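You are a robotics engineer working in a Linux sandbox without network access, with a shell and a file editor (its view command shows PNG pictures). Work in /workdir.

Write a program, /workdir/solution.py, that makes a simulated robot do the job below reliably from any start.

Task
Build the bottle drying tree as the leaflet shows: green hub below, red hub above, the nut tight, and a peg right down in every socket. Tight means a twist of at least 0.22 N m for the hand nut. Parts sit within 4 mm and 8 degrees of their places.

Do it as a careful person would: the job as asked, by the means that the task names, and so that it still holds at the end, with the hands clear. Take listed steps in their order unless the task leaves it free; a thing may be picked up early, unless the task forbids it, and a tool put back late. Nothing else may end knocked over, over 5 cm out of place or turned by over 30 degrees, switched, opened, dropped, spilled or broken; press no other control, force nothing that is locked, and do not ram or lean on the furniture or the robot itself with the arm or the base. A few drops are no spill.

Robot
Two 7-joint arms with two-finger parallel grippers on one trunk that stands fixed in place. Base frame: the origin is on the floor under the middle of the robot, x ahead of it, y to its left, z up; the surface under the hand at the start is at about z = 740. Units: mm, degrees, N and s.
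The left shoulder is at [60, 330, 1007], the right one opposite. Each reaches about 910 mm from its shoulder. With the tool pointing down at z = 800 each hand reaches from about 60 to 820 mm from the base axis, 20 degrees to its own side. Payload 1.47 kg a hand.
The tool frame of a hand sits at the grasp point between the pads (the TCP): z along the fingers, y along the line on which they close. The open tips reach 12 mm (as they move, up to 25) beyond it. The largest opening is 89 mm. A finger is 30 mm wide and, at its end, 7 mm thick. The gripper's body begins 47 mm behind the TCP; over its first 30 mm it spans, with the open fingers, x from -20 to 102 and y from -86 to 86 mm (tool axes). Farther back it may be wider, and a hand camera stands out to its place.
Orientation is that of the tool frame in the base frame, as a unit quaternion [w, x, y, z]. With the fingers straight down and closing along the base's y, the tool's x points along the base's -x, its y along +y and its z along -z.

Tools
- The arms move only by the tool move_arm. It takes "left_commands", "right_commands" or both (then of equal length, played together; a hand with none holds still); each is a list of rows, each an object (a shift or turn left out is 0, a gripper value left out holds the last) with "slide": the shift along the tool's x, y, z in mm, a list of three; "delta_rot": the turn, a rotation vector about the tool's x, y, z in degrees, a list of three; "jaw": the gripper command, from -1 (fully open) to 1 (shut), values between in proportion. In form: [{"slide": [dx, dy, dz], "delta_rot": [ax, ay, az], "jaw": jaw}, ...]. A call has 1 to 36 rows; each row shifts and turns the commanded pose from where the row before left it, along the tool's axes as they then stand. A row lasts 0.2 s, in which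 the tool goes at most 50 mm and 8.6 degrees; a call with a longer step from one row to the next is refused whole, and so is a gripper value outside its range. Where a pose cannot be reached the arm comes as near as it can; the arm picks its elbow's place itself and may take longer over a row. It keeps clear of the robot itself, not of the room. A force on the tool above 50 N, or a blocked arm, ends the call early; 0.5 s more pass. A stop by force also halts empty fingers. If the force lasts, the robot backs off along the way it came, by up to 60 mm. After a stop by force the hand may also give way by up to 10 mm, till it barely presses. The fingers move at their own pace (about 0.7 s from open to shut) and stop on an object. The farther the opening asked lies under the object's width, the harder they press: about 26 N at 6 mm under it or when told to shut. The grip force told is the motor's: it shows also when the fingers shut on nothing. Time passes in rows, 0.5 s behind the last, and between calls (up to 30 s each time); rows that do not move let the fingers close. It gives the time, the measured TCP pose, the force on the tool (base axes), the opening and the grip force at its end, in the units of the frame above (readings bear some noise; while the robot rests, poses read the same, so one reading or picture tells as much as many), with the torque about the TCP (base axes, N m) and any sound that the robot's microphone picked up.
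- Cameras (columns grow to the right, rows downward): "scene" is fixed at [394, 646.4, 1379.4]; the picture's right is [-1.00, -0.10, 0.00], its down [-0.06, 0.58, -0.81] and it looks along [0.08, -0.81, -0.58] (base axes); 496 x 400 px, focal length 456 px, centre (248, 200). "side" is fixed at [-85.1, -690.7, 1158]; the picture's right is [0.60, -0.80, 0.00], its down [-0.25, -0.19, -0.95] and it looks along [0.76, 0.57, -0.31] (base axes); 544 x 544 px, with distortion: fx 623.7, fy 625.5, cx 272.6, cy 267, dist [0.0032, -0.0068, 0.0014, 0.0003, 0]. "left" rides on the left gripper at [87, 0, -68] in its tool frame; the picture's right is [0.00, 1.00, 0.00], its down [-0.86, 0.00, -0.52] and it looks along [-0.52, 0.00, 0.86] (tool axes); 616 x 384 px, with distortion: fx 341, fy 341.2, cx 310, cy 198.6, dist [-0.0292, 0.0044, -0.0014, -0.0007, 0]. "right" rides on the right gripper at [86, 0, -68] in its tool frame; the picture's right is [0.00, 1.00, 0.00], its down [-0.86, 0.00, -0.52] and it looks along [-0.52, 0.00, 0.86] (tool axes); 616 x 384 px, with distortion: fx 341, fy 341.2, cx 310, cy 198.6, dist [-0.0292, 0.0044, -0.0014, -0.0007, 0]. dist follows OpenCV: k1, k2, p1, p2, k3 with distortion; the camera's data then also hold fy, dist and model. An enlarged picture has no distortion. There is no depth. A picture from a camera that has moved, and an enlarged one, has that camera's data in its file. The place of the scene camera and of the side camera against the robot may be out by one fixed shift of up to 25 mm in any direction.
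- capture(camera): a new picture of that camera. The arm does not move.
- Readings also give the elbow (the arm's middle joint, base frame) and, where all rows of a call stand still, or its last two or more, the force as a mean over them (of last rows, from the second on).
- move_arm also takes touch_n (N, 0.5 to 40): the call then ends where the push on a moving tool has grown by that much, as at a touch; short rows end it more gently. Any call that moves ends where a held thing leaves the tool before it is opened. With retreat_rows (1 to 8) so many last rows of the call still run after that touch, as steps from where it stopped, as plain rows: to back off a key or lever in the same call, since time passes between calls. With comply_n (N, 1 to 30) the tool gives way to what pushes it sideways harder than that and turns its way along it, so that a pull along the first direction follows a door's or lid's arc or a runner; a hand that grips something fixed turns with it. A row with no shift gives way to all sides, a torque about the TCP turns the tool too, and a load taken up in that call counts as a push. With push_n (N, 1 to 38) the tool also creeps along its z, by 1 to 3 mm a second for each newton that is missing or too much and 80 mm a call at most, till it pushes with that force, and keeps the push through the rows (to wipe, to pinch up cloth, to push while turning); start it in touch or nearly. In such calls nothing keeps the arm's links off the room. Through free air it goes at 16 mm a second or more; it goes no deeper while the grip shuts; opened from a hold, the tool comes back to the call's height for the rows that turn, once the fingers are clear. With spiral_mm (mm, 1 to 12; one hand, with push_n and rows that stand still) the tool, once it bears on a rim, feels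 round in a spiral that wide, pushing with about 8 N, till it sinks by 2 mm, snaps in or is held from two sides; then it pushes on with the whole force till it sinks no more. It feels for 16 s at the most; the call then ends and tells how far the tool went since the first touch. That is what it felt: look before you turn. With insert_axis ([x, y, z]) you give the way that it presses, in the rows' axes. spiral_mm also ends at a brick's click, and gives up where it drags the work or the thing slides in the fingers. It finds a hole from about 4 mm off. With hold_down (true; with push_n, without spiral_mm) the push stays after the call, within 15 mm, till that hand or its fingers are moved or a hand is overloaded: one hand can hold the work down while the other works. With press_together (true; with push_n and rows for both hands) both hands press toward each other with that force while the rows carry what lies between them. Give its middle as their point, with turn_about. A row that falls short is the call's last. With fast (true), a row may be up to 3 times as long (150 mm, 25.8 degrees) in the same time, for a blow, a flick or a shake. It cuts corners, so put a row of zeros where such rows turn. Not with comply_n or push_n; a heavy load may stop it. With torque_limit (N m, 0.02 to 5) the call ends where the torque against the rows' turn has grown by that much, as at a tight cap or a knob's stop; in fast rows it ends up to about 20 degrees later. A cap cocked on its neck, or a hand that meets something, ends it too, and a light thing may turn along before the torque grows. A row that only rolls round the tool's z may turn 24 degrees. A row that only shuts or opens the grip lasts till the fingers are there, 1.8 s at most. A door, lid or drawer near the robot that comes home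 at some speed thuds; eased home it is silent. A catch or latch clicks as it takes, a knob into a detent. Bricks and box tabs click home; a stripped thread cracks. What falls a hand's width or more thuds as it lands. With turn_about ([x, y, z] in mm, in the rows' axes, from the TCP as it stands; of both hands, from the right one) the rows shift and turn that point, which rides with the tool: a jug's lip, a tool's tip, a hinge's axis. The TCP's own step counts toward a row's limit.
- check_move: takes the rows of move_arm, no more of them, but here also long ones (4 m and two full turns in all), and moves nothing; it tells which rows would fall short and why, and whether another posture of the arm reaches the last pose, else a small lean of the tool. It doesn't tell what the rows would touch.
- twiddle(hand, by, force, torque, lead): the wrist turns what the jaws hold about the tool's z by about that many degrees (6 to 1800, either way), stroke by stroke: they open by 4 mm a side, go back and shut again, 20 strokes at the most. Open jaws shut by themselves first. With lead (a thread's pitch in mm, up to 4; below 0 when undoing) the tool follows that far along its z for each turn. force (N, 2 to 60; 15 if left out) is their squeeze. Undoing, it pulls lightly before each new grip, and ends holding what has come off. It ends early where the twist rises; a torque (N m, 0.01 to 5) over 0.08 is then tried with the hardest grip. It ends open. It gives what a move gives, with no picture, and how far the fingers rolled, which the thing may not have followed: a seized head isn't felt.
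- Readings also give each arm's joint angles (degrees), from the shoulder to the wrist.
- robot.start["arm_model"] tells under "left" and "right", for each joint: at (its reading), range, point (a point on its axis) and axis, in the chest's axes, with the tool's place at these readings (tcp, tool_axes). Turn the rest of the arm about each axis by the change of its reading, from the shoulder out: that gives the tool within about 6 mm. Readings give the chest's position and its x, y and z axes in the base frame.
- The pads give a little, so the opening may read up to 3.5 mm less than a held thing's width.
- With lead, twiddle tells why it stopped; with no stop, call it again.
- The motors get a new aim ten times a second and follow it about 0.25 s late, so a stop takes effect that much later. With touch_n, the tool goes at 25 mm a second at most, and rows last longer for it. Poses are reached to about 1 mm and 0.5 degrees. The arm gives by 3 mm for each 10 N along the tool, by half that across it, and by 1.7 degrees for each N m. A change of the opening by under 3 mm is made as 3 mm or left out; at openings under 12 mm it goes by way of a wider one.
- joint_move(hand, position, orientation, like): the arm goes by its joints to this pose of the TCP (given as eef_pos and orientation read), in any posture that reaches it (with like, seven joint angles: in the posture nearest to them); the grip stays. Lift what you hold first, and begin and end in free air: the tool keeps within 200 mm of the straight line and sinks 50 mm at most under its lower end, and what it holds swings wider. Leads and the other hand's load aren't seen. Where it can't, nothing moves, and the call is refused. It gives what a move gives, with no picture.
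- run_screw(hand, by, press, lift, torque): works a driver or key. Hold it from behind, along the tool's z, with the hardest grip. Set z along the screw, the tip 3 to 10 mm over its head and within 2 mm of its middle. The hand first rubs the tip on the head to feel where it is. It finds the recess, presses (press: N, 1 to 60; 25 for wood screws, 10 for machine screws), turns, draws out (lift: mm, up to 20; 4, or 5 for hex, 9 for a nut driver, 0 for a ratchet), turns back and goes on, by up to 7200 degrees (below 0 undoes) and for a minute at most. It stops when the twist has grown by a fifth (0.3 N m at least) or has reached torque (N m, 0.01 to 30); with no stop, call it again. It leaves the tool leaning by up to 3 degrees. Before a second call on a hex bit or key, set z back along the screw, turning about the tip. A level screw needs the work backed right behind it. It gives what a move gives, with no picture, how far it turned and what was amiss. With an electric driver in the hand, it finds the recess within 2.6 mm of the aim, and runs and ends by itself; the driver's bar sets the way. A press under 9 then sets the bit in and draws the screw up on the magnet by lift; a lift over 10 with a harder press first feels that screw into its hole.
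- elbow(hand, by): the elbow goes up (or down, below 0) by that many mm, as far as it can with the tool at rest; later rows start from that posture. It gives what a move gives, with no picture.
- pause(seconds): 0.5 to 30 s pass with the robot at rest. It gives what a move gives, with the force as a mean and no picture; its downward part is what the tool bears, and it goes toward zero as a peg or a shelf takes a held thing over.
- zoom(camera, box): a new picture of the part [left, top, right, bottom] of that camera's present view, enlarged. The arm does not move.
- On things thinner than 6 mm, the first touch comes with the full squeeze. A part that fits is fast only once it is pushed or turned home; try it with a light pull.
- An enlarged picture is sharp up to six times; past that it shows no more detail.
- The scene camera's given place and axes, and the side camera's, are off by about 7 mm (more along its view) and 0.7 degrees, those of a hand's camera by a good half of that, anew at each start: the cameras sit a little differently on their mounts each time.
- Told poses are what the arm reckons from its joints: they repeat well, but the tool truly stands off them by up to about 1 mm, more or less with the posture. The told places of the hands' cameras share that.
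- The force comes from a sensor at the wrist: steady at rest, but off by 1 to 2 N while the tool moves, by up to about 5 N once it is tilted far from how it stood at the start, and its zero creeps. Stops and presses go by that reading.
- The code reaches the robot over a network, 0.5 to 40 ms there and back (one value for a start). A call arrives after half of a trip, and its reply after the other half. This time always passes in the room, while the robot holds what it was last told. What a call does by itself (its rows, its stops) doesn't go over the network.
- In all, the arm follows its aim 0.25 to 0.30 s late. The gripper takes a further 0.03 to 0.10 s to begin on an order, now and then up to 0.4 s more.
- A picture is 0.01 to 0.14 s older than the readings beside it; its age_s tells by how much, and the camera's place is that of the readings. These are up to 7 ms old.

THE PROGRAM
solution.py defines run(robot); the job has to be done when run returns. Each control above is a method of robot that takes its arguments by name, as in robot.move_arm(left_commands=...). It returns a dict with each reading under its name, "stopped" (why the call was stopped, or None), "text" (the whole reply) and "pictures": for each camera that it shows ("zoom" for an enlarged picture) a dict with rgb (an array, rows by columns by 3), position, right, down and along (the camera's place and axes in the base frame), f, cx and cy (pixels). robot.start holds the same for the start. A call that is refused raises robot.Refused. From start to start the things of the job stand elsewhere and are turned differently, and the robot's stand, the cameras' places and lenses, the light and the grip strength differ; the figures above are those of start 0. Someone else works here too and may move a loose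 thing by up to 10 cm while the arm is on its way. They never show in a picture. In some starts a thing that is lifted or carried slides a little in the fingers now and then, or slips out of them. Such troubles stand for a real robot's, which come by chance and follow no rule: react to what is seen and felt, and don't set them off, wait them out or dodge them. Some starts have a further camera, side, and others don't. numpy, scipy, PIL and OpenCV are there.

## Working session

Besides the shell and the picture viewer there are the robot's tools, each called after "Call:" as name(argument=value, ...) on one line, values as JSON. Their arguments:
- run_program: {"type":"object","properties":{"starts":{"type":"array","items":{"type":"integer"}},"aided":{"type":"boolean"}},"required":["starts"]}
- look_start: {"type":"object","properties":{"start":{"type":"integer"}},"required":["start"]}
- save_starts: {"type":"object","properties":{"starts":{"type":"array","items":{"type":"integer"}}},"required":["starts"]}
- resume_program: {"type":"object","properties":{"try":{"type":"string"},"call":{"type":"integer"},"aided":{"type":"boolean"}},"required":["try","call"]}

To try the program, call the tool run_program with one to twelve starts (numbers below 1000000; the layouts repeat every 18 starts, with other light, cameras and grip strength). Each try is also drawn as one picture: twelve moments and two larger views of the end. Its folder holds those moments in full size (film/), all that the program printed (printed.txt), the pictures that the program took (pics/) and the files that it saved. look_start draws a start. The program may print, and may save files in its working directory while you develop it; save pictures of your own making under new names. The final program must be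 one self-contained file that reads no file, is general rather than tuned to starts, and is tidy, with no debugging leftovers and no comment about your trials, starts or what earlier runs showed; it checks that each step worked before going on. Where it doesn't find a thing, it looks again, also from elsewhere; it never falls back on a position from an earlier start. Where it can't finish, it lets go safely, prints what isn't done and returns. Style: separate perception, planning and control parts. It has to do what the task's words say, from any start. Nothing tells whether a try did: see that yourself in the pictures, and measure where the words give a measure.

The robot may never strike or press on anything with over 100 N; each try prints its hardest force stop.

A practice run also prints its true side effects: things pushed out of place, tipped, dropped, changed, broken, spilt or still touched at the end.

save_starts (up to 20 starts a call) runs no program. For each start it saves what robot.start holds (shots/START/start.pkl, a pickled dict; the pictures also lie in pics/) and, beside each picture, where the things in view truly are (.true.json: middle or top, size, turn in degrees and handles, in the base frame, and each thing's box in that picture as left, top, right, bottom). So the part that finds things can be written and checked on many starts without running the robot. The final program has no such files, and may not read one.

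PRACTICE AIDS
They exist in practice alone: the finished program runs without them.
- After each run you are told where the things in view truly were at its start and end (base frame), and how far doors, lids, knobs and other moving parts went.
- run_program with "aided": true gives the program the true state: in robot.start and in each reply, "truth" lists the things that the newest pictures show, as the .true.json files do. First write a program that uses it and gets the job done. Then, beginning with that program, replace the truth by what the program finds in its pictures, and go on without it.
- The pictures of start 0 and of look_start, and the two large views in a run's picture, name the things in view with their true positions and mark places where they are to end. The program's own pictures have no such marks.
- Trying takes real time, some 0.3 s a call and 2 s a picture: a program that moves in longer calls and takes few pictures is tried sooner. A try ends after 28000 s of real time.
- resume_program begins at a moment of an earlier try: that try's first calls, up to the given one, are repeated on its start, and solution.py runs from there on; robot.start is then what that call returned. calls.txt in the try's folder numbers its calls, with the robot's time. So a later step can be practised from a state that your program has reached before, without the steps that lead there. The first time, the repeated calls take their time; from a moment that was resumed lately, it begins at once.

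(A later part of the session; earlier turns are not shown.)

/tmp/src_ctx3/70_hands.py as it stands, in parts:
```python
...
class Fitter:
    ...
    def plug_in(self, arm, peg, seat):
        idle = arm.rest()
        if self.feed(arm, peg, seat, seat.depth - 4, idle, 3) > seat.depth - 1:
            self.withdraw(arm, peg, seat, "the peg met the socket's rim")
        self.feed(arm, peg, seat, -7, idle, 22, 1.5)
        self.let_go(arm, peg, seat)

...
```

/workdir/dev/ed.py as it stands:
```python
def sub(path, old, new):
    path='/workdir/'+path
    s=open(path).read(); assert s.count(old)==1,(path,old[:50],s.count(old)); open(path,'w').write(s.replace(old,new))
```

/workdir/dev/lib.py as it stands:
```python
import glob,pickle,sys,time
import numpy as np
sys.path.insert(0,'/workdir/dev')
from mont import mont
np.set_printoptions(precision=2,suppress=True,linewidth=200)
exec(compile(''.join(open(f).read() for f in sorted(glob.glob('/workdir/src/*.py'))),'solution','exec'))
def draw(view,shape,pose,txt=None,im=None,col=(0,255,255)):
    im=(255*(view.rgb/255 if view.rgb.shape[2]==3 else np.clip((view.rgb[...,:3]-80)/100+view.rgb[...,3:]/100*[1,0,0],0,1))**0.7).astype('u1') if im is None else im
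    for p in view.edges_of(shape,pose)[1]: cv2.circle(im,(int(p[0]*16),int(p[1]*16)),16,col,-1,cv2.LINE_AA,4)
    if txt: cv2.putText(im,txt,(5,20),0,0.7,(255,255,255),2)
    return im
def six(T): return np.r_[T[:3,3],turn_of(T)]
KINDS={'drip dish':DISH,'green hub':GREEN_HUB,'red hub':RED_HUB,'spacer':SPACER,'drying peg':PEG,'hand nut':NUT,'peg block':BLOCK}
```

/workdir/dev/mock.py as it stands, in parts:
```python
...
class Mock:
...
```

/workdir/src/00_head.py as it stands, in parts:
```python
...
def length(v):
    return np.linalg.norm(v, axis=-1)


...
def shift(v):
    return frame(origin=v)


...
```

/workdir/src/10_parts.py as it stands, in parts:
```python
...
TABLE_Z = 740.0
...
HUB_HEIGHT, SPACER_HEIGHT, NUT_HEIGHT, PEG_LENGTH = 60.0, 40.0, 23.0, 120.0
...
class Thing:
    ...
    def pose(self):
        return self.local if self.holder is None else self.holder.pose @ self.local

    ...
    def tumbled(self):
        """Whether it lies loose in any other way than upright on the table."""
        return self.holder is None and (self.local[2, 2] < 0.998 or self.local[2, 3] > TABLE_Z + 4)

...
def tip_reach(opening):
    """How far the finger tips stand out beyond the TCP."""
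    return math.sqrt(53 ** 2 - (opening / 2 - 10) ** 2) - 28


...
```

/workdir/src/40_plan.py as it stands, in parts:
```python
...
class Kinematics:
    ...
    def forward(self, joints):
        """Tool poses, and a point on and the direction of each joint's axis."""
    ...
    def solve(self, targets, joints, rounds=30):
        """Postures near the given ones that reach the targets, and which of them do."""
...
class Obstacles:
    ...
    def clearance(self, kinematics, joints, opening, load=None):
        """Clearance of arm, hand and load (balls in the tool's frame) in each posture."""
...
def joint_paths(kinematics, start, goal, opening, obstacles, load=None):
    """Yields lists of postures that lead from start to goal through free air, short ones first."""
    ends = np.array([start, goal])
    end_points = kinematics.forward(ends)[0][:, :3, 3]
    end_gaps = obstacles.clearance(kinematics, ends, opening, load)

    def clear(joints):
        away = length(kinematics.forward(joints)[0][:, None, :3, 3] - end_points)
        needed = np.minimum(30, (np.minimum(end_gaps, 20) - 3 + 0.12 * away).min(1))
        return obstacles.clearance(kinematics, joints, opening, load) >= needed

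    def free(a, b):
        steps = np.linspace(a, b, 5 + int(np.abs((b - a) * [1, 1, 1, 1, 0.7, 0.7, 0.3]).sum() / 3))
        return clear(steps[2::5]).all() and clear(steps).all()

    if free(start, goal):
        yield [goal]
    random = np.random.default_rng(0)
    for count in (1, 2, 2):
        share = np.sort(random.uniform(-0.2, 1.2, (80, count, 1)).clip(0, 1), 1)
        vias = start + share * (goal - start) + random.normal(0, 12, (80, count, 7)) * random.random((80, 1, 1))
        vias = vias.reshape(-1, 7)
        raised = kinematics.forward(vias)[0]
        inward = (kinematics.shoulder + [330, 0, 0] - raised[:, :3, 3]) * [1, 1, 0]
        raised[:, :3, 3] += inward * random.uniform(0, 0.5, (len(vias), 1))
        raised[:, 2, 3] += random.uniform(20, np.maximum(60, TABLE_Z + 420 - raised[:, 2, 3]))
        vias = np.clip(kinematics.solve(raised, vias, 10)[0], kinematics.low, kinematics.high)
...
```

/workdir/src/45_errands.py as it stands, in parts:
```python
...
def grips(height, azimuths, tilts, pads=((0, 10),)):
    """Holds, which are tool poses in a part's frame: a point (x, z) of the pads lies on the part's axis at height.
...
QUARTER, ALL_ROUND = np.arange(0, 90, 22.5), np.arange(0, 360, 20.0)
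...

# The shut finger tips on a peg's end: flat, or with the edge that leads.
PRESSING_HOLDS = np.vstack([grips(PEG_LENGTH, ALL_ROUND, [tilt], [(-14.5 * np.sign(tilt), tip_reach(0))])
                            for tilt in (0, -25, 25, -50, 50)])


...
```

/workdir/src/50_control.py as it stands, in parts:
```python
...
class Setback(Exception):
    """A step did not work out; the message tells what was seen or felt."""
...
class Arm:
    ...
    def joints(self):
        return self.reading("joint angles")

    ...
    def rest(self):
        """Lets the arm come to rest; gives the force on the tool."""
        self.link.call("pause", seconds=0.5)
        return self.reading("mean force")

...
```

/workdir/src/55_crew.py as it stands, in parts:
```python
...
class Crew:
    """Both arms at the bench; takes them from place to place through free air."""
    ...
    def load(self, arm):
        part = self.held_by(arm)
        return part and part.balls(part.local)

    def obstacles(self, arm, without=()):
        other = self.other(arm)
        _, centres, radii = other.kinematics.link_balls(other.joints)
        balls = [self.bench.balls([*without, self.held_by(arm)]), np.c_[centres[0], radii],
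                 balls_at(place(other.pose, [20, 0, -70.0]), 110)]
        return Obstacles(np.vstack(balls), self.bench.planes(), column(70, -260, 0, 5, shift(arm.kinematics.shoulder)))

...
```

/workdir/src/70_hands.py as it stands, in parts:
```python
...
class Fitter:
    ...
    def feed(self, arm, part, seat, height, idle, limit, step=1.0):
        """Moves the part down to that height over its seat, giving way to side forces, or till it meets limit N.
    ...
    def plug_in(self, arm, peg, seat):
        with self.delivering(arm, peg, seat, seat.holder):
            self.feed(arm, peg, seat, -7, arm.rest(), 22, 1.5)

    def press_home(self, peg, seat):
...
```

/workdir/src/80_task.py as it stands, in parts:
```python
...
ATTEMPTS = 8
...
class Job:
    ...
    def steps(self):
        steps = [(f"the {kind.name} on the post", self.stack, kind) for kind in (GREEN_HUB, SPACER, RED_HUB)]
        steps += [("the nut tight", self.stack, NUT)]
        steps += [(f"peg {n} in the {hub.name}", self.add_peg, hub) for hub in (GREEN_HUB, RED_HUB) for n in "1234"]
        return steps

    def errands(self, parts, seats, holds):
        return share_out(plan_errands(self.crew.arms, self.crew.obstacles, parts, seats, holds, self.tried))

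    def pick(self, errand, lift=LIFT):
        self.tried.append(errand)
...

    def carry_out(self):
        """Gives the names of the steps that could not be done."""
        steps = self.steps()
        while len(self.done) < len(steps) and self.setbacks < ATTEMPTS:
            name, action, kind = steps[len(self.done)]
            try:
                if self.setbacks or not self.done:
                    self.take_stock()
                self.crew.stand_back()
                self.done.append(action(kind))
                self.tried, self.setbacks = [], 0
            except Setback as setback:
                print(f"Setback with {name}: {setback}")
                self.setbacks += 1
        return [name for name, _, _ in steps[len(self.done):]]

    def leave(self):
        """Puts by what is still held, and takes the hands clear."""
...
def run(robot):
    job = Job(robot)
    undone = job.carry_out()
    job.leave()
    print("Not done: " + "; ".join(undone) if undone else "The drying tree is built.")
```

```bash
cd /workdir/dev; export OMP_NUM_THREADS=1; python3 - <<'EOF'
from ed import sub
sub('src/10_parts.py',"return self.holder is None and (self.local[2, 2] < 0.998 or self.local[2, 3] > TABLE_Z + 4)","return self.holder is None and bool(self.local[2, 2] < 0.998 or self.local[2, 3] > TABLE_Z + 4)")
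EOF
(timeout 550 python3 mock.py 0 1 2 3 4 5 6 7 8 > /tmp/m1.txt 2>&1 &  timeout 550 python3 mock.py 9 10 11 12 13 14 15 16 17 >/tmp/m2.txt 2>&1; wait); cat /tmp/m1.txt /tmp/m2.txt | cut -c1-220 | head -90
```

```text
   enter failed in delivering right feasible 18 of 18 now clear 30.9
Setback with peg 3 in the green hub: there is no clear way for the right arm
The drying tree is built.
0 calls 542 cpu 30 l-48:1.2 r-44:1.7 r-30:0.8 r0:1.2 l30:1.0 l-15:0.8 r-15:0.8 r-15:0.8 r-45:1.0 l15:0.9 l-15:0.9 r-15:0.8 min leeway 56
   enter failed in delivering left feasible 12 of 18 now clear 31.0
Setback with peg 3 in the green hub: there is no clear way for the left arm
   enter failed in delivering left feasible 12 of 18 now clear 50.0
Setback with peg 3 in the green hub: there is no clear way for the left arm
   enter failed in delivering left feasible 12 of 18 now clear 30.6
Setback with peg 3 in the green hub: there is no clear way for the left arm
   enter failed in delivering left feasible 12 of 18 now clear 50.0
Setback with peg 3 in the green hub: there is no clear way for the left arm
The drying tree is built.
1 calls 635 cpu 58 l-48:1.2 l-44:1.5 r-30:0.8 r0:1.2 r-15:0.8 l-15:0.8 l-15:0.9 l15:0.8 l30:0.9 r-15:0.7 l30:1.0 l-15:0.8 r15:0.8 r-15:0.8 min leeway 49
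The drying tree is built.
2 calls 556 cpu 24 l-48:1.3 l-44:1.6 r-30:1.0 r15:1.4 l0:1.2 r30:1.2 l15:0.9 r-15:0.8 l-15:0.8 l65:1.3 r-15:0.9 r-15:0.8 l-15:0.8 min leeway 56
   enter failed in press_home left feasible 0 of 90 now clear 50.0
Setback with peg 1 in the red hub: there is no clear way for the left arm
   enter failed in press_home left feasible 0 of 90 now clear 50.0
Setback with peg 1 in the red hub: there is no clear way for the left arm
   enter failed in press_home left feasible 0 of 90 now clear 50.0
Setback with peg 1 in the red hub: there is no clear way for the left arm
   enter failed in press_home left feasible 0 of 90 now clear 50.0
Setback with peg 1 in the red hub: there is no clear way for the left arm
   enter failed in press_home left feasible 0 of 90 now clear 50.0
Setback with peg 1 in the red hub: there is no clear way for the left arm
   enter failed in press_home left feasible 0 of 90 now clear 50.0
Setback with peg 1 in the red hub: there is no clear way for the left arm
   enter failed in press_home left feasible 0 of 90 now clear 50.0
Setback with peg 1 in the red hub: there is no clear way for the left arm
   enter failed in press_home left feasible 0 of 90 now clear 50.0
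Setback with peg 1 in the red hub: there is no clear way for the left arm
Not done: peg 1 in the red hub; peg 2 in the red hub; peg 3 in the red hub; peg 4 in the red hub
3 calls 483 cpu 19 l-42:1.2 l-44:1.7 r-30:1.0 r0:1.5 r30:1.0 l30:0.9 r-15:0.9 l-15:0.9 l65:1.3 min leeway 56
   enter failed in press_home left feasible 0 of 90 now clear 50.0
Setback with peg 1 in the red hub: there is no clear way for the left arm
   enter failed in press_home left feasible 0 of 90 now clear 50.0
Setback with peg 1 in the red hub: there is no clear way for the left arm
   enter failed in press_home left feasible 0 of 90 now clear 50.0
Setback with peg 1 in the red hub: there is no clear way for the left arm
   enter failed in press_home left feasible 0 of 90 now clear 50.0
Setback with peg 1 in the red hub: there is no clear way for the left arm
   enter failed in press_home left feasible 0 of 90 now clear 50.0
Setback with peg 1 in the red hub: there is no clear way for the left arm
   enter failed in press_home left feasible 0 of 90 now clear 50.0
Setback with peg 1 in the red hub: there is no clear way for the left arm
   enter failed in press_home left feasible 0 of 90 now clear 50.0
Setback with peg 1 in the red hub: there is no clear way for the left arm
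   enter failed in press_home left feasible 0 of 90 now clear 50.0
Setback with peg 1 in the red hub: there is no clear way for the left arm
Not done: peg 1 in the red hub; peg 2 in the red hub; peg 3 in the red hub; peg 4 in the red hub
4 calls 502 cpu 19 l-48:1.1 l-44:1.6 r-30:1.2 r-15:1.2 l0:1.4 r30:1.2 l30:1.0 r15:1.0 r-15:0.9 l65:1.4 min leeway 56
The drying tree is built.
5 calls 520 cpu 23 l-48:1.2 l-44:1.3 r-30:0.9 r0:1.2 r-45:1.2 l15:1.0 l15:1.0 r15:1.0 l-45:1.3 r15:1.0 l-15:0.9 r-15:0.9 min leeway 49
The drying tree is built.
6 calls 529 cpu 23 l-42:1.2 l-44:1.3 l-30:1.1 l0:1.4 l-45:1.3 r30:1.1 l15:1.0 r-15:0.9 l-45:1.2 l15:1.0 r15:1.0 r15:0.9 min leeway 56
The drying tree is built.
7 calls 542 cpu 28 l-48:1.6 r-44:1.5 r-30:0.9 r0:1.2 l-15:0.9 l-15:0.8 r-15:0.8 r-15:0.9 r15:0.9 l15:0.9 l-15:0.9 r-15:0.8 min leeway 42
   enter failed in delivering right feasible 2 of 18 now clear 31.2
Setback with peg 1 in the green hub: there is no clear way for the right arm
   enter failed in delivering right feasible 2 of 18 now clear 30.5
Setback with peg 2 in the green hub: there is no clear way for the right arm
   enter failed in delivering right feasible 2 of 18 now clear 50.0
Setback with peg 2 in the green hub: there is no clear way for the right arm
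The drying tree is built.
8 calls 594 cpu 38 l-48:0.9 l-44:1.3 l-30:1.0 l0:1.3 r30:1.0 r30:0.9 r-45:1.1 l-15:0.9 l-15:0.8 r15:0.9 r-15:0.9 l15:0.9 l-15:0.9 min leeway 56
   enter failed in delivering right feasible 7 of 18 now clear 31.1
Setback with peg 1 in the green hub: there is no clear way for the right arm
   enter failed in press_home left feasible 0 of 90 now clear 50.0
Setback with peg 1 in the red hub: there is no clear way for the left arm
   enter failed in press_home left feasible 0 of 90 now clear 50.0
Setback with peg 1 in the red hub: there is no clear way for the left arm
   enter failed in press_home left feasible 0 of 90 now clear 50.0
Setback with peg 1 in the red hub: there is no clear way for the left arm
   enter failed in press_home left feasible 0 of 90 now clear 50.0
Setback with peg 1 in the red hub: there is no clear way for the left arm
   enter failed in press_home left feasible 0 of 90 now clear 50.0
Setback with peg 1 in the red hub: there is no clear way for the left arm
   enter failed in press_home left feasible 0 of 90 now clear 50.0
Setback with peg 1 in the red hub: there is no clear way for the left arm
   enter failed in press_home left feasible 0 of 90 now clear 50.0
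Setback with peg 1 in the red hub: there is no clear way for the left arm
   enter failed in press_home left feasible 0 of 90 now clear 50.0
Setback with peg 1 in the red hub: there is no clear way for the left arm
Not done: peg 1 in the red hub; peg 2 in the red hub; peg 3 in the red hub; peg 4 in the red hub
9 calls 517 cpu 23 r-48:1.1 l-44:1.4 l-30:1.4 r-15:1.3 l0:1.2 r15:1.0 r30:1.0 r-15:0.9 l-30:0.9 l65:1.3 min leeway 56
The drying tree is built.
10 calls 525 cpu 25 l-48:1.1 l-44:1.6 r-30:0.8 r0:1.3 l30:1.0 l-15:0.8 r-15:0.8 r-15:0.8 r-45:1.0 l-15:0.9 r-15:0.8 l-15:0.8 min leeway 49
The drying tree is built.
11 calls 528 cpu 27 l-48:1.1 l-44:1.5 r-30:0.9 r0:1.4 r30:1.0 r15:1.0 l15:0.8 l-15:0.7 l-45:1.0 r15:1.0 r-15:0.9 l-15:0.8 min leeway 56
```

```bash
cd /workdir/dev; export OMP_NUM_THREADS=1; tail -n +22 /tmp/m2.txt | grep -v "^Setback" | uniq | cut -c1-200; cat > /tmp/d1.py <<'EOF'
import sys; sys.path.insert(0,'/workdir/dev')
from mock import *
import mock
mock.PRESS=False
_t=Crew.travel
def tr(self,arm,posture):
    ok=_t(self,arm,posture)
    if not ok:
        ob=self.obstacles(arm); k=arm.kinematics
        st=np.linspace(arm.joints,posture,21)
        print('travel failed',arm.joints.round(),posture.round(),'\n   ',ob.clearance(k,st,arm.opening,self.load(arm)).round(),'\n   ',ob.clearance(k,st,arm.opening).round())
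    return ok
Crew.travel=tr
for s in (0,1,8): run(Mock(s))
EOF
python3 /tmp/d1.py | head -60
```

```text
10 calls 525 cpu 25 l-48:1.1 l-44:1.6 r-30:0.8 r0:1.3 l30:1.0 l-15:0.8 r-15:0.8 r-15:0.8 r-45:1.0 l-15:0.9 r-15:0.8 l-15:0.8 min leeway 49
The drying tree is built.
11 calls 528 cpu 27 l-48:1.1 l-44:1.5 r-30:0.9 r0:1.4 r30:1.0 r15:1.0 l15:0.8 l-15:0.7 l-45:1.0 r15:1.0 r-15:0.9 l-15:0.8 min leeway 56
The drying tree is built.
12 calls 531 cpu 28 l-48:1.2 l-44:1.5 r-30:0.8 r0:1.3 r-30:0.9 l15:0.9 l-15:0.8 r-15:0.8 r30:1.0 l-15:0.8 l-15:0.8 r-15:0.7 min leeway 42
The drying tree is built.
13 calls 519 cpu 20 l-48:1.3 l-44:1.5 r-30:0.8 r0:1.2 l30:1.2 l-15:1.0 r15:0.9 r-15:0.9 r65:1.5 l15:1.1 r-15:0.8 r-15:0.8 min leeway 49
The drying tree is built.
14 calls 528 cpu 29 l-48:1.0 l-44:1.2 r-30:0.9 r0:1.8 r30:1.0 r15:1.0 l-15:0.8 l-15:0.9 l30:1.0 r-15:0.8 l-15:0.8 r-15:0.8 min leeway 49
The drying tree is built.
15 calls 531 cpu 25 l-48:1.1 l-44:1.4 r-30:0.8 r0:1.2 l30:1.0 l15:1.0 l-15:0.9 r15:0.9 r30:1.0 r15:1.0 r15:0.9 l-15:0.9 min leeway 49
   enter failed in press_home left feasible 0 of 90 now clear 50.0
Not done: peg 1 in the red hub; peg 2 in the red hub; peg 3 in the red hub; peg 4 in the red hub
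16 calls 484 cpu 20 r-48:1.5 l-44:1.3 r-30:0.9 r0:1.3 l30:1.2 l15:1.1 r30:1.0 r15:0.9 l65:1.5 min leeway 56
   enter failed in delivering left feasible 9 of 18 now clear 30.9
   enter failed in delivering left feasible 9 of 18 now clear 50.0
The drying tree is built.
17 calls 583 cpu 37 l-42:1.2 l-44:1.3 r-30:0.8 r0:1.2 l30:0.9 r-30:0.8 r15:0.8 r-15:0.8 l-15:0.8 l30:0.9 l-15:0.8 r-15:0.8 l-15:0.8 min leeway 56
travel failed [-25.  -4.   2. 132.  19.  51.  90.] [ 51.  34.  -3.  82. -23.  80.  97.] 
    [ 31.  17.   1.   5.  23.  43.  50.  50.  50.  50.  50.  49.  26.  13. -12. -16. -13. -10.  -3.   4.  15.] 
    [ 37.  27.  22.  22.  34.  50.  50.  50.  50.  50.  50.  49.  26.  13. -12. -16. -13. -10.  10.  34.  50.]
travel failed [-25.  -4.   2. 132.  19.  51.  90.] [ 51.  29.  -3.  90. -25.  72. 118.] 
    [ 31.  18.   1.   2.  20.  39.  50.  50.  50.  50.  50.  50.  27.  13.  -4. -12. -13.  -9.  -2.   4.  15.] 
    [ 37.  27.  21.  20.  32.  50.  50.  50.  50.  50.  50.  50.  27.  13.  -4. -12. -13.  -9.  12.  36.  50.]
travel failed [-25.  -4.   2. 132.  19.  51.  90.] [ 51.  39.  -3.  73. -23.  88.  77.] 
    [ 31.  17.   2.   8.  26.  46.  50.  50.  50.  50.  50.  47.  25.   7. -12. -16. -14. -10.  -5.   3.  15.] 
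    [ 37.  27.  23.  23.  36.  50.  50.  50.  50.  50.  50.  47.  25.   7. -12. -16. -14. -10.  10.  34.  50.]
   enter failed in delivering right feasible 18 of 18 now clear 30.9
Setback with peg 3 in the green hub: there is no clear way for the right arm
The drying tree is built.
travel failed [  8.   3.   2. 126.  13.  39. 137.] [ 66.  26.  -2.  94. -24.  74. 125.] 
    [ 31.  18.   5.  12.  26.  30.  22.   5.  -2.  -5.  -1. -12. -13. -16. -20. -18. -15. -11.  -0.   3.  15.] 
    [ 37.  25.  20.  19.  27.  42.  22.   5.  -2.  -5.   3. -12. -13. -16. -12. -10.  -0.  15.  30.  46.  34.]
travel failed [  8.   3.   2. 126.  13.  39. 137.] [ 66.  30.  -2.  87. -22.  81. 104.] 
    [ 31.  17.   4.  11.  26.  31.  20.   3.  -2.  -6.  -3. -12. -13. -16. -19. -20. -15. -12.  -1.   3.  15.] 
    [ 37.  25.  20.  18.  27.  40.  20.   3.  -2.  -6.   4. -12. -13. -16. -16. -10.  -0.  17.  33.  39.  20.]
travel failed [  8.   3.   2. 126.  13.  39. 137.] [ 68.  23.  -3. 100. -28.  68. 147.] 
    [ 31.  18.   7.  13.  24.  28.  23.   6.  -2.  -4.  -1. -12. -13. -16. -17. -15. -13. -11.   1.   2.  15.] 
    [ 37.  25.  20.  19.  27.  42.  23.   6.  -2.  -4.  -1. -12. -13. -16. -16. -11.  -1.  14.  30.  44.  47.]
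   enter failed in delivering left feasible 12 of 18 now clear 31.0
Setback with peg 3 in the green hub: there is no clear way for the left arm
travel failed [-68. -48.  29. 122.  21. 102. 136.] [ 66.  26.  -2.  94. -24.  74. 125.] 
    [ 50.  50.  50.  50.  50.  50.  50.  50.  50.  50.  50.  50.  50.  50.  50.  50.  33. -12. -11.  -7.  15.] 
    [ 50.  50.  50.  50.  50.  50.  50.  50.  50.  50.  50.  50.  50.  50.  50.  50.  33. -12. -11.  18.  34.]
travel failed [-68. -48.  29. 122.  21. 102. 136.] [ 66.  30.  -2.  87. -22.  81. 104.] 
    [ 50.  50.  50.  50.  50.  50.  50.  50.  50.  50.  50.  50.  50.  50.  50.  50.  29. -12.  -7.  -6.  15.] 
    [ 50.  50.  50.  50.  50.  50.  50.  50.  50.  50.  50.  50.  50.  50.  50.  50.  29. -12.  -7.  18.  20.]
travel failed [-68. -48.  29. 122.  21. 102. 136.] [ 68.  23.  -3. 100. -28.  68. 147.] 
    [ 50.  50.  50.  50.  50.  50.  50.  50.  50.  50.  50.  50.  50.  50.  50.  50.  34.  -8. -11.  -8.  15.] 
    [ 50.  50.  50.  50.  50.  50.  50.  50.  50.  50.  50.  50.  50.  50.  50.  50.  34.  -8. -11.  19.  47.]
   enter failed in delivering left feasible 12 of 18 now clear 50.0
Setback with peg 3 in the green hub: there is no clear way for the left arm
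travel failed [ 29.   6.  -2. 118. -13.  64. 131.] [ 78.  43.  -5.  78. -41.  96. 133.] 
    [ 31.  29.  29.  31.  27.  11.  -4. -11. -10. -12. -16. -16. -16. -16. -16. -10. -11.  -9.   2.   4.  15.] 
    [ 39.  48.  50.  42.  27.  11.  -4. -11. -10. -12. -16. -16. -16. -16. -16. -10.  -1.  13.  26.  30.  31.]
travel failed [ 29.   6.  -2. 118. -13.  64. 131.] [ 79.  33.  -6.  93. -46.  84.  98.] 
    [ 31.  28.  28.  29.  30.  13.  -4. -10. -11. -12. -16. -16. -16. -16. -16. -10.  -5.  -6.   3.   4.  15.] 
    [ 39.  48.  50.  45.  30.  13.  -4. -10. -11. -12. -16. -16. -16. -16. -16. -10.  -3.  12.  27.  44.  36.]
travel failed [ 29.   6.  -2. 118. -13.  64. 131.] [ 79.  29.  -6.  99. -46.  77.  79.] 
    [ 31.  28.  28.  30.  30.  13.  -2.  -7. -12. -12. -16. -16. -16. -16. -16. -10.  -4.  -5.   4.   4.  15.] 
    [ 39.  47.  50.  47.  30.  13.  -2.  -7. -12. -12. -16. -16. -16. -16. -16. -10.  -2.  13.  28.  42.  35.]
   enter failed in delivering left feasible 12 of 18 now clear 30.6
Setback with peg 3 in the green hub: there is no clear way for the left arm
travel failed [-68. -48.  29. 122.  21. 102. 136.] [ 78.  43.  -5.  78. -41.  96. 133.] 
    [ 50.  50.  50.  50.  50.  50.  50.  50.  50.  50.  50.  50.  50.  50.  50.  50.  35. -11. -14.  -6.  15.] 
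    [ 50.  50.  50.  50.  50.  50.  50.  50.  50.  50.  50.  50.  50.  50.  50.  50.  35. -11. -14.  16.  31.]
travel failed [-68. -48.  29. 122.  21. 102. 136.] [ 68.  23.  -3. 100. -28.  68. -33.] 
    [ 50.  50.  50.  50.  50.  50.  50.  50.  50.  50.  50.  50.  50.  50.  50.  50.  31. -10. -10.  -4.  15.] 
    [ 50.  50.  50.  50.  50.  50.  50.  50.  50.  50.  50.  50.  50.  50.  50.  50.  31. -10. -10.  20.  47.]
travel failed [-68. -48.  29. 122.  21. 102. 136.] [ 70.  21.  -4. 104. -33.  65.  -9.] 
    [ 50.  50.  50.  50.  50.  50.  50.  50.  50.  50.  50.  50.  50.  50.  50.  50.  24.  -9. -12.  -6.  15.] 
    [ 50.  50.  50.  50.  50.  50.  50.  50.  50.  50.  50.  50.  50.  50.  50.  50.  24.  -9. -12.  18.  50.]
   enter failed in delivering left feasible 12 of 18 now clear 50.0
Setback with peg 3 in the green hub: there is no clear way for the left arm
The drying tree is built.
travel failed [ 28.  38.  -3.  74. -20.  90. 136.] [ 75.  29.  -5.  94. -27.  46. -25.] 
    [ 31.  12.  -8.  12.  34.  50.  50.  50.  50.  50.  39.  21.  -1. -14. -14. -14. -16. -12.  -3.   5.  15.] 
    [ 39.  22.  14.  23.  34.  50.  50.  50.  50.  50.  39.  21.  -1. -14. -14. -14. -16. -12.   4.  14.  17.]
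```

```bash
cd /workdir/dev; export OMP_NUM_THREADS=1; python3 - <<'EOF'
from ed import sub
s=open('/workdir/src/40_plan.py').read()
i=s.index("    random = np.random.default_rng(0)\n    for count in (1, 2, 2):")
s=s[:i]+'''    def shoots(branches, aim):
        stems = [branches[i] for i in random.integers(len(branches), size=20)]
        tips = np.array([stem[-1] for stem in stems])
        tips += (aim - tips) * random.uniform(-0.4, 0.5, (20, 1)).clip(0)
        tools = shift(random.uniform([-140, -120, 0], [100, 120, 260], (20, 3))) @ kinematics.forward(tips)[0]
        tools[:, 2, 3] = np.minimum(tools[:, 2, 3], TABLE_Z + 450)
        tips = np.clip(kinematics.solve(tools, tips, 10)[0], kinematics.low, kinematics.high)
        return [stem + [tip] for stem, tip, ok in zip(stems, tips, clear(tips)) if ok and free(stem[-1], tip)]

    random, outward, inward = np.random.default_rng(0), [[start]], [[goal]]
    for _ in range(8):
        pairs = list(itertools.product(outward, inward))
        pairs = [pairs[i] for i in random.permutation(len(pairs))[:60]]
        for out, back in sorted(pairs, key=lambda pair: length(np.diff(pair[0] + pair[1][::-1], axis=0)).sum()):
            if free(out[-1], back[-1]):
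                yield out[1:] + back[::-1]
        outward += shoots(outward, goal)
        inward += shoots(inward, start)


'''
s=s.replace('''    if free(start, goal):
        yield [goal]
''','')
s=s.replace('''    """Yields lists of postures that lead from start to goal through free air, short ones first."""
''','''    """Yields lists of postures that lead from start to goal through free air.

    Branches grow from both ends, mostly upward, until two of them can be joined.
    """
''')
open('/workdir/src/40_plan.py','w').write(s)
sub('src/45_errands.py','''# The shut finger tips on a peg's end: flat, or with the edge that leads.
PRESSING_HOLDS = np.vstack([grips(PEG_LENGTH, ALL_ROUND, [tilt], [(-14.5 * np.sign(tilt), tip_reach(0))])
                            for tilt in (0, -25, 25, -50, 50)])
''','''# The shut finger tips on a peg's end: flat, or with the edge that leads.
PRESSING_HOLDS = np.vstack([grips(PEG_LENGTH, ALL_ROUND, [tilt], [(-14.5 * np.sign(tilt), tip_reach(0))])
                            for tilt in (0, -25, 25, -50, 50, -70, 70)])
''')
EOF
(timeout 550 python3 mock.py 0 1 2 3 4 5 6 7 8 > /tmp/m1.txt 2>&1 &  timeout 550 python3 mock.py 9 10 11 12 13 14 15 16 17 >/tmp/m2.txt 2>&1; wait); cat /tmp/m1.txt /tmp/m2.txt | grep -v "^Setback\|is built" | uniq| cut -c1-220 | head -60
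```

```text
0 calls 536 cpu 27 l-48:1.2 r-44:1.7 r-30:0.8 r0:1.2 l30:1.0 l-15:0.8 r-15:0.8 r-15:0.8 r-45:1.0 l15:0.9 l-15:0.9 r-15:0.8 min leeway 56
1 calls 548 cpu 30 l-48:1.2 l-44:1.5 r-30:0.8 r0:1.2 r-15:0.8 l-15:0.8 l-15:0.9 r-15:0.7 l30:1.0 l-15:0.8 r15:0.8 r-15:0.8 min leeway 49
2 calls 558 cpu 26 l-48:1.3 l-44:1.6 r-30:1.0 r15:1.4 l0:1.2 r30:1.2 l15:0.9 r-15:0.8 l-15:0.8 l65:1.3 r-15:0.9 r-15:0.8 l-15:0.8 min leeway 56
3 calls 538 cpu 24 l-42:1.2 l-44:1.7 r-30:1.0 r0:1.5 r30:1.0 l30:0.9 r-15:0.9 l-15:0.9 l65:1.3 r15:1.0 r15:1.0 l-15:0.8 min leeway 49
4 calls 553 cpu 26 l-48:1.1 l-44:1.6 r-30:1.2 r-15:1.2 l0:1.4 r30:1.2 l30:1.0 r15:1.0 r-15:0.9 l65:1.4 r15:1.0 l15:0.9 l-15:0.9 min leeway 56
5 calls 525 cpu 25 l-48:1.2 l-44:1.3 r-30:0.9 r0:1.2 r-45:1.2 l15:1.0 l15:1.0 r15:1.0 l-45:1.3 r15:1.0 l-15:0.9 r-15:0.9 min leeway 49
6 calls 535 cpu 26 l-42:1.2 l-44:1.3 l-30:1.1 l0:1.4 l-45:1.3 r30:1.1 l15:1.0 r-15:0.9 l-45:1.2 l15:1.0 r15:1.0 r15:0.9 min leeway 56
7 calls 550 cpu 32 l-48:1.6 r-44:1.5 r-30:0.9 r0:1.2 l-15:0.9 l-15:0.8 r-15:0.8 r-15:0.9 r15:0.9 l15:0.9 l-15:0.9 r-15:0.8 min leeway 42
8 calls 536 cpu 30 l-48:0.9 l-44:1.3 l-30:1.0 l0:1.3 r30:1.0 r15:0.9 l-15:0.9 l-15:0.8 l15:0.9 r-15:0.9 l-15:0.9 r-15:0.9 min leeway 42
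9 calls 559 cpu 24 r-48:1.1 l-44:1.4 l-30:1.4 r-15:1.3 l0:1.2 r15:1.0 r30:1.0 r-15:0.9 l-30:0.9 l65:1.3 r15:1.0 l-15:0.8 l-15:0.7 min leeway 56
10 calls 528 cpu 25 l-48:1.1 l-44:1.6 r-30:0.8 r0:1.3 l30:1.0 l-15:0.8 r-15:0.8 r-15:0.8 r-45:1.0 l-15:0.9 r-15:0.8 l-15:0.8 min leeway 49
11 calls 531 cpu 23 l-48:1.1 l-44:1.5 r-30:0.9 r0:1.4 r30:1.0 r15:1.0 l15:0.8 l-15:0.7 l-45:1.0 r15:1.0 r-15:0.9 l-15:0.8 min leeway 56
12 calls 536 cpu 27 l-48:1.2 l-44:1.5 r-30:0.8 r0:1.3 r-30:0.9 l15:0.9 l-15:0.8 r-15:0.8 r30:1.0 l-15:0.8 l-15:0.8 r-15:0.7 min leeway 42
13 calls 522 cpu 22 l-48:1.3 l-44:1.5 r-30:0.8 r0:1.2 l30:1.2 l-15:1.0 r15:0.9 r-15:0.9 r65:1.5 l15:1.1 r-15:0.8 r-15:0.8 min leeway 56
14 calls 527 cpu 31 l-48:1.0 l-44:1.2 r-30:0.9 r0:1.8 r30:1.0 r15:1.0 l-15:0.8 l-15:0.9 l30:1.0 r-15:0.8 l-15:0.8 r-15:0.8 min leeway 49
15 calls 535 cpu 28 l-48:1.1 l-44:1.4 r-30:0.8 r0:1.2 l30:1.0 l15:1.0 l-15:0.9 r15:0.9 r30:1.0 r15:1.0 r15:0.9 l-15:0.9 min leeway 49
16 calls 535 cpu 25 r-48:1.5 l-44:1.3 r-30:0.9 r0:1.3 l30:1.2 l15:1.1 r30:1.0 r15:0.9 l65:1.5 l15:1.0 r15:1.0 r-15:0.9 min leeway 56
17 calls 541 cpu 28 l-42:1.2 l-44:1.3 r-30:0.8 r0:1.2 l30:0.9 l-15:0.8 r-15:0.8 r15:0.8 l30:0.8 r-15:0.8 l-15:0.8 r-15:0.7 min leeway 56
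```

```bash
cd /workdir/dev; python3 - <<'EOF'
from ed import sub
sub('src/70_hands.py','''            self.feed(arm, peg, seat, -7, arm.rest(), 22, 1.5)
''','''            idle = arm.rest()
            self.feed(arm, peg, seat, -7, idle, 22, 1.5)
            if (arm.rest() - idle) @ seat.pose[:3, 2] < 3:
                raise Setback("the peg met no bottom, so it is not in the socket")
''')
sub('src/80_task.py','''    undone = job.carry_out()
    job.leave()
    print("Not done: " + "; ".join(undone) if undone else "The drying tree is built.")
''','''    try:
        job.carry_out()
    finally:
        job.leave()
        print("Not done: " + "; ".join(job.undone()) if job.undone() else "The drying tree is built.")
''')
sub('src/80_task.py','''    def carry_out(self):
        """Gives the names of the steps that could not be done."""
        steps = self.steps()
        while len(self.done) < len(steps) and self.setbacks < ATTEMPTS:
            name, action, kind = steps[len(self.done)]
''','''    def carry_out(self):
        """Goes through the steps; after a setback everything is looked at anew, and the step is tried again."""
        while self.undone() and self.setbacks < ATTEMPTS:
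            name, action, kind = self.steps()[len(self.done)]
''')
sub('src/80_task.py','''        return [name for name, _, _ in steps[len(self.done):]]
''','')
sub('src/80_task.py','''        return steps

''','''        return steps

    def undone(self):
        return [name for name, _, _ in self.steps()[len(self.done):]]

''')
EOF
echo ATTEMPTS=4 > once.py; ./build.sh dbg.py once.py
```

```text
2114 solution.py
```

Call:
run_program(starts=[39,40,43,44,45,52])

```text
start 39: the program ran to its end; ended at 1426 s after 927 calls; force stops 0; side effects: none; picture: runs/017_start39/film.png
truly, at the start (base frame, mm): drip dish middle [600.0, 21.0, 844.0], turned -91.0 degrees; green hub middle [438.0, 209.0, 770.0], turned -49.0 degrees; red hub middle [530.0, -159.0, 770.0], turned -3.0 degrees; spacer middle [730.0, 233.0, 760.0], turned -165.0 degrees; drying peg middle [488.0, 360.0, 805.0], turned -103.0 degrees; drying peg middle [566.0, 343.0, 805.0], turned -103.0 degrees; drying peg middle [477.0, 312.0, 805.0], turned -103.0 degrees; drying peg middle [556.0, 294.0, 805.0], turned -103.0 degrees; drying peg middle [586.0, -307.0, 805.0], turned -99.0 degrees; drying peg middle [665.0, -320.0, 805.0], turned -99.0 degrees; drying peg middle [578.0, -356.0, 805.0], turned -99.0 degrees; drying peg middle [657.0, -369.0, 805.0], turned -99.0 degrees; hand nut middle [667.0, -131.0, 751.0], turned -11.0 degrees; peg block middle [522.0, 327.0, 755.0], turned -103.0 degrees; peg block middle [621.0, -338.0, 755.0], turned -99.0 degrees
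truly, at the end (base frame, mm): drip dish middle [600.0, 21.0, 844.0], turned -93.0 degrees; green hub middle [600.0, 21.0, 804.0], turned 88.0 degrees; red hub middle [600.0, 22.0, 904.0], turned 176.0 degrees; spacer middle [600.0, 22.0, 854.0], turned 178.0 degrees; drying peg middle [556.0, -20.0, 834.0], turned 174.0 degrees; drying peg middle [659.0, 19.0, 935.0], turned -30.0 degrees; drying peg middle [606.0, 82.0, 934.0], turned -175.0 degrees; drying peg middle [644.0, 62.0, 833.0], turned 174.0 degrees; drying peg middle [641.0, -23.0, 833.0], turned -21.0 degrees; drying peg middle [540.0, 26.0, 933.0], turned 127.0 degrees; drying peg middle [597.0, -38.0, 934.0], turned -93.0 degrees; drying peg middle [559.0, 65.0, 834.0], turned -21.0 degrees; hand nut middle [600.0, 21.0, 945.0], turned -30.0 degrees; peg block middle [522.0, 327.0, 755.0], turned -103.0 degrees
Setback with peg 1 in the red hub: the peg is not where it was
The drying tree is built.

start 40: the program ran to its end; ended at 1555 s after 1037 calls; force stops 0; side effects: none; picture: runs/017_start40/film.png
truly, at the start (base frame, mm): drip dish middle [651.0, 77.0, 844.0], turned 1.0 degrees; green hub middle [468.0, 130.0, 770.0], turned 17.0 degrees; red hub middle [562.0, -161.0, 770.0], turned 3.0 degrees; spacer middle [587.0, 248.0, 760.0], turned 103.0 degrees; drying peg middle [576.0, 379.0, 805.0], turned -95.0 degrees; drying peg middle [656.0, 371.0, 805.0], turned -95.0 degrees; drying peg middle [571.0, 329.0, 805.0], turned -95.0 degrees; drying peg middle [651.0, 322.0, 805.0], turned -95.0 degrees; drying peg middle [615.0, -257.0, 805.0], turned -75.0 degrees; drying peg middle [692.0, -237.0, 805.0], turned -75.0 degrees; drying peg middle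 [627.0, -305.0, 805.0], turned -75.0 degrees; drying peg middle [705.0, -285.0, 805.0], turned -75.0 degrees; hand nut middle [656.0, -92.0, 751.0], turned 123.0 degrees; peg block middle [613.0, 350.0, 755.0], turned -95.0 degrees; peg block middle [660.0, -271.0, 755.0], turned -75.0 degrees
truly, at the end (base frame, mm): drip dish middle [652.0, 78.0, 844.0], turned -8.0 degrees; green hub middle [653.0, 78.0, 804.0], turned 173.0 degrees; red hub middle [652.0, 79.0, 904.0], turned -97.0 degrees; spacer middle [652.0, 78.0, 854.0], turned 84.0 degrees; drying peg middle [711.0, 71.0, 934.0], turned -33.0 degrees; drying peg middle [700.0, 116.0, 834.0], turned -44.0 degrees; drying peg middle [617.0, 126.0, 835.0], turned 101.0 degrees; drying peg middle [660.0, 139.0, 933.0], turned -123.0 degrees; drying peg middle [593.0, 87.0, 934.0], turned 20.0 degrees; drying peg middle [646.0, 19.0, 934.0], turned -70.0 degrees; drying peg middle [606.0, 41.0, 834.0], turned -10.0 degrees; drying peg middle [690.0, 31.0, 833.0], turned 15.0 degrees; hand nut middle [652.0, 78.0, 945.0], turned 146.0 degrees
Setback with peg 4 in the green hub: the peg is not where it was
Setback with peg 4 in the green hub: the peg is not where it was
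The drying tree is built.

start 43: the program ran to its end; ended at 1831 s after 1185 calls; force stops 0; side effects: none; picture: runs/017_start43/film.png
truly, at the start (base frame, mm): drip dish middle [381.0, 20.0, 844.0], turned 88.0 degrees; green hub middle [422.0, 256.0, 770.0], turned -131.0 degrees; red hub middle [434.0, -247.0, 770.0], turned -156.0 degrees; spacer middle [608.0, -24.0, 760.0], turned 108.0 degrees; drying peg middle [523.0, 252.0, 805.0], turned -79.0 degrees; drying peg middle [602.0, 267.0, 805.0], turned -79.0 degrees; drying peg middle [533.0, 203.0, 805.0], turned -79.0 degrees; drying peg middle [611.0, 218.0, 805.0], turned -79.0 degrees; drying peg middle [469.0, -399.0, 805.0], turned -87.0 degrees; drying peg middle [549.0, -395.0, 805.0], turned -87.0 degrees; drying peg middle [471.0, -449.0, 805.0], turned -87.0 degrees; drying peg middle [551.0, -445.0, 805.0], turned -87.0 degrees; hand nut middle [544.0, -267.0, 751.0], turned 155.0 degrees; peg block middle [510.0, -422.0, 755.0], turned -87.0 degrees; leaflet middle [748.0, -370.0, 873.0], turned -110.0 degrees; peg block middle [567.0, 235.0, 755.0], turned -79.0 degrees
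truly, at the end (base frame, mm): drip dish middle [383.0, 20.0, 844.0], turned 85.0 degrees; green hub middle [382.0, 20.0, 804.0], turned -95.0 degrees; red hub middle [383.0, 21.0, 904.0], turned 174.0 degrees; spacer middle [383.0, 20.0, 854.0], turned 173.0 degrees; drying peg middle [430.0, 58.0, 833.0], turned -74.0 degrees; drying peg middle [602.0, 267.0, 805.0], turned -79.0 degrees; drying peg middle [337.0, -18.0, 834.0], turned 171.0 degrees; drying peg middle [392.0, 83.0, 938.0], turned 148.0 degrees; drying peg middle [344.0, 67.0, 833.0], turned 179.0 degrees; drying peg middle [421.0, -27.0, 833.0], turned -117.0 degrees; drying peg middle [471.0, -449.0, 805.0], turned -87.0 degrees; drying peg middle [551.0, -445.0, 805.0], turned -87.0 degrees; hand nut middle [383.0, 20.0, 945.0], turned 152.0 degrees; peg block middle [510.0, -422.0, 755.0], turned -87.0 degrees
Setback with peg 1 in the green hub: the peg is not where it was
Setback with peg 4 in the green hub: the peg is not where it was
Setback with peg 4 in the green hub: the peg is nowhere to be found
Setback with peg 4 in the green hub: there is no clear way for the right arm
Setback with peg 1 in the red hub: the peg is not right down
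Setback with peg 1 in the red hub: the peg is not right down
Setback with peg 1 in the red hub: the peg is not right down
Setback with peg 1 in the red hub: the peg is not right down
Not done: peg 1 in the red hub; peg 2 in the red hub; peg 3 in the red hub; peg 4 in the red hub

start 44: the program ran to its end; ended at 1643 s after 1069 calls; force stops 0; side effects: none; picture: runs/017_start44/film.png
truly, at the start (base frame, mm): drip dish middle [439.0, 191.0, 844.0], turned 100.0 degrees; green hub middle [296.0, 438.0, 770.0], turned 102.0 degrees; red hub middle [437.0, -48.0, 770.0], turned -77.0 degrees; spacer middle [530.0, 386.0, 760.0], turned 11.0 degrees; drying peg middle [467.0, 567.0, 805.0], turned -84.0 degrees; drying peg middle [546.0, 576.0, 805.0], turned -84.0 degrees; drying peg middle [472.0, 517.0, 805.0], turned -84.0 degrees; drying peg middle [552.0, 526.0, 805.0], turned -84.0 degrees; drying peg middle [509.0, -137.0, 805.0], turned -87.0 degrees; drying peg middle [589.0, -133.0, 805.0], turned -87.0 degrees; drying peg middle [512.0, -187.0, 805.0], turned -87.0 degrees; drying peg middle [591.0, -183.0, 805.0], turned -87.0 degrees; hand nut middle [591.0, 55.0, 751.0], turned 161.0 degrees; peg block middle [509.0, 546.0, 755.0], turned -84.0 degrees; peg block middle [550.0, -160.0, 755.0], turned -87.0 degrees
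truly, at the end (base frame, mm): drip dish middle [440.0, 192.0, 844.0], turned 98.0 degrees; green hub middle [440.0, 192.0, 804.0], turned 8.0 degrees; red hub middle [440.0, 192.0, 904.0], turned -83.0 degrees; spacer middle [440.0, 192.0, 854.0], turned 9.0 degrees; drying peg middle [405.0, 144.0, 834.0], turned 135.0 degrees; drying peg middle [476.0, 240.0, 833.0], turned -101.0 degrees; drying peg middle [433.0, 253.0, 933.0], turned -164.0 degrees; drying peg middle [500.0, 199.0, 933.0], turned 138.0 degrees; drying peg middle [489.0, 156.0, 833.0], turned -11.0 degrees; drying peg middle [392.0, 230.0, 833.0], turned 92.0 degrees; drying peg middle [380.0, 185.0, 933.0], turned 8.0 degrees; drying peg middle [449.0, 132.0, 934.0], turned 72.0 degrees; hand nut middle [440.0, 192.0, 945.0], turned 104.0 degrees; peg block middle [509.0, 546.0, 755.0], turned -83.0 degrees
Setback with peg 1 in the green hub: the peg is not where it was
Setback with peg 2 in the green hub: the peg is not where it was
Setback with peg 4 in the red hub: the peg is not right down
Setback with peg 4 in the red hub: the peg is not right down
The drying tree is built.

start 45: the program ran to its end; ended at 2579 s after 1690 calls; force stops 0; side effects: none; picture: runs/017_start45/film.png
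truly, at the start (base frame, mm): drip dish middle [639.0, 80.0, 844.0], turned -94.0 degrees; green hub middle [421.0, -108.0, 770.0], turned 22.0 degrees; red hub middle [537.0, -300.0, 770.0], turned -16.0 degrees; spacer middle [539.0, 412.0, 760.0], turned -153.0 degrees; drying peg middle [370.0, 250.0, 805.0], turned -59.0 degrees; drying peg middle [439.0, 291.0, 805.0], turned -59.0 degrees; drying peg middle [396.0, 207.0, 805.0], turned -59.0 degrees; drying peg middle [465.0, 248.0, 805.0], turned -59.0 degrees; drying peg middle [604.0, -413.0, 805.0], turned -88.0 degrees; drying peg middle [684.0, -410.0, 805.0], turned -88.0 degrees; drying peg middle [606.0, -463.0, 805.0], turned -88.0 degrees; drying peg middle [686.0, -460.0, 805.0], turned -88.0 degrees; hand nut middle [747.0, -260.0, 751.0], turned 177.0 degrees; peg block middle [417.0, 249.0, 755.0], turned -59.0 degrees; peg block middle [645.0, -437.0, 755.0], turned -88.0 degrees
truly, at the end (base frame, mm): drip dish middle [640.0, 80.0, 844.0], turned -116.0 degrees; green hub middle [640.0, 80.0, 804.0], turned -116.0 degrees; red hub middle [640.0, 80.0, 904.0], turned -27.0 degrees; spacer middle [640.0, 80.0, 854.0], turned 151.0 degrees; drying peg middle [370.0, 250.0, 805.0], turned -59.0 degrees; drying peg middle [439.0, 291.0, 805.0], turned -59.0 degrees; drying peg middle [697.0, 99.0, 834.0], turned 44.0 degrees; drying peg middle [621.0, 137.0, 834.0], turned 157.0 degrees; drying peg middle [604.0, -413.0, 805.0], turned -88.0 degrees; drying peg middle [684.0, -410.0, 805.0], turned -88.0 degrees; drying peg middle [606.0, -463.0, 805.0], turned -88.0 degrees; drying peg middle [660.0, 18.0, 839.0], turned -97.0 degrees; hand nut middle [640.0, 80.0, 945.0], turned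 -119.0 degrees; peg block middle [417.0, 249.0, 755.0], turned -59.0 degrees
Setback with the nut tight: the nut still turns at less than 0.3 N m
Setback with peg 1 in the green hub: the peg met no bottom, so it is not in the socket
Setback with peg 3 in the green hub: the peg is not where it was
Setback with peg 3 in the green hub: the peg met no bottom, so it is not in the socket
Setback with peg 3 in the green hub: the peg is nowhere to be found
Setback with peg 3 in the green hub: the peg is nowhere to be found
Not done: peg 3 in the green hub; peg 4 in the green hub; peg 1 in the red hub; peg 2 in the red hub; peg 3 in the red hub; peg 4 in the red hub

start 52: the program ran to its end; ended at 1432 s after 1081 calls; force stops 0; side effects: none; picture: runs/017_start52/film.png
truly, at the start (base frame, mm): drip dish middle [600.0, -30.0, 844.0], turned -89.0 degrees; green hub middle [610.0, 170.0, 770.0], turned 124.0 degrees; red hub middle [460.0, -255.0, 770.0], turned -105.0 degrees; spacer middle [497.0, 218.0, 760.0], turned 79.0 degrees; drying peg middle [732.0, 242.0, 805.0], turned -117.0 degrees; drying peg middle [803.0, 206.0, 805.0], turned -117.0 degrees; drying peg middle [709.0, 198.0, 805.0], turned -117.0 degrees; drying peg middle [780.0, 161.0, 805.0], turned -117.0 degrees; drying peg middle [561.0, -388.0, 805.0], turned -63.0 degrees; drying peg middle [632.0, -351.0, 805.0], turned -63.0 degrees; drying peg middle [584.0, -433.0, 805.0], turned -63.0 degrees; drying peg middle [655.0, -396.0, 805.0], turned -63.0 degrees; hand nut middle [638.0, -220.0, 751.0], turned 62.0 degrees; peg block middle [608.0, -392.0, 755.0], turned -63.0 degrees
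truly, at the end (base frame, mm): drip dish middle [600.0, -32.0, 844.0], turned -126.0 degrees; green hub middle [601.0, -32.0, 804.0], turned 144.0 degrees; red hub middle [600.0, -32.0, 904.0], turned -38.0 degrees; spacer middle [600.0, -32.0, 854.0], turned 53.0 degrees; drying peg middle [732.0, 242.0, 805.0], turned -117.0 degrees; drying peg middle [803.0, 206.0, 805.0], turned -117.0 degrees; drying peg middle [709.0, 198.0, 805.0], turned -117.0 degrees; drying peg middle [780.0, 161.0, 805.0], turned -117.0 degrees; drying peg middle [561.0, -388.0, 805.0], turned -63.0 degrees; drying peg middle [632.0, -351.0, 805.0], turned -63.0 degrees; drying peg middle [584.0, -433.0, 805.0], turned -63.0 degrees; drying peg middle [655.0, -396.0, 805.0], turned -63.0 degrees; hand nut middle [600.0, -32.0, 945.0], turned 63.0 degrees
Setback with the nut tight: the nut still turns at less than 0.3 N m
Setback with the nut tight: the nut still turns at less than 0.3 N m
Setback with the nut tight: the nut still turns at less than 0.3 N m
Setback with the nut tight: the nut still turns at less than 0.3 N m
Not done: the nut tight; peg 1 in the green hub; peg 2 in the green hub; peg 3 in the green hub; peg 4 in the green hub; peg 1 in the red hub; peg 2 in the red hub; peg 3 in the red hub; peg 4 in the red hub
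```

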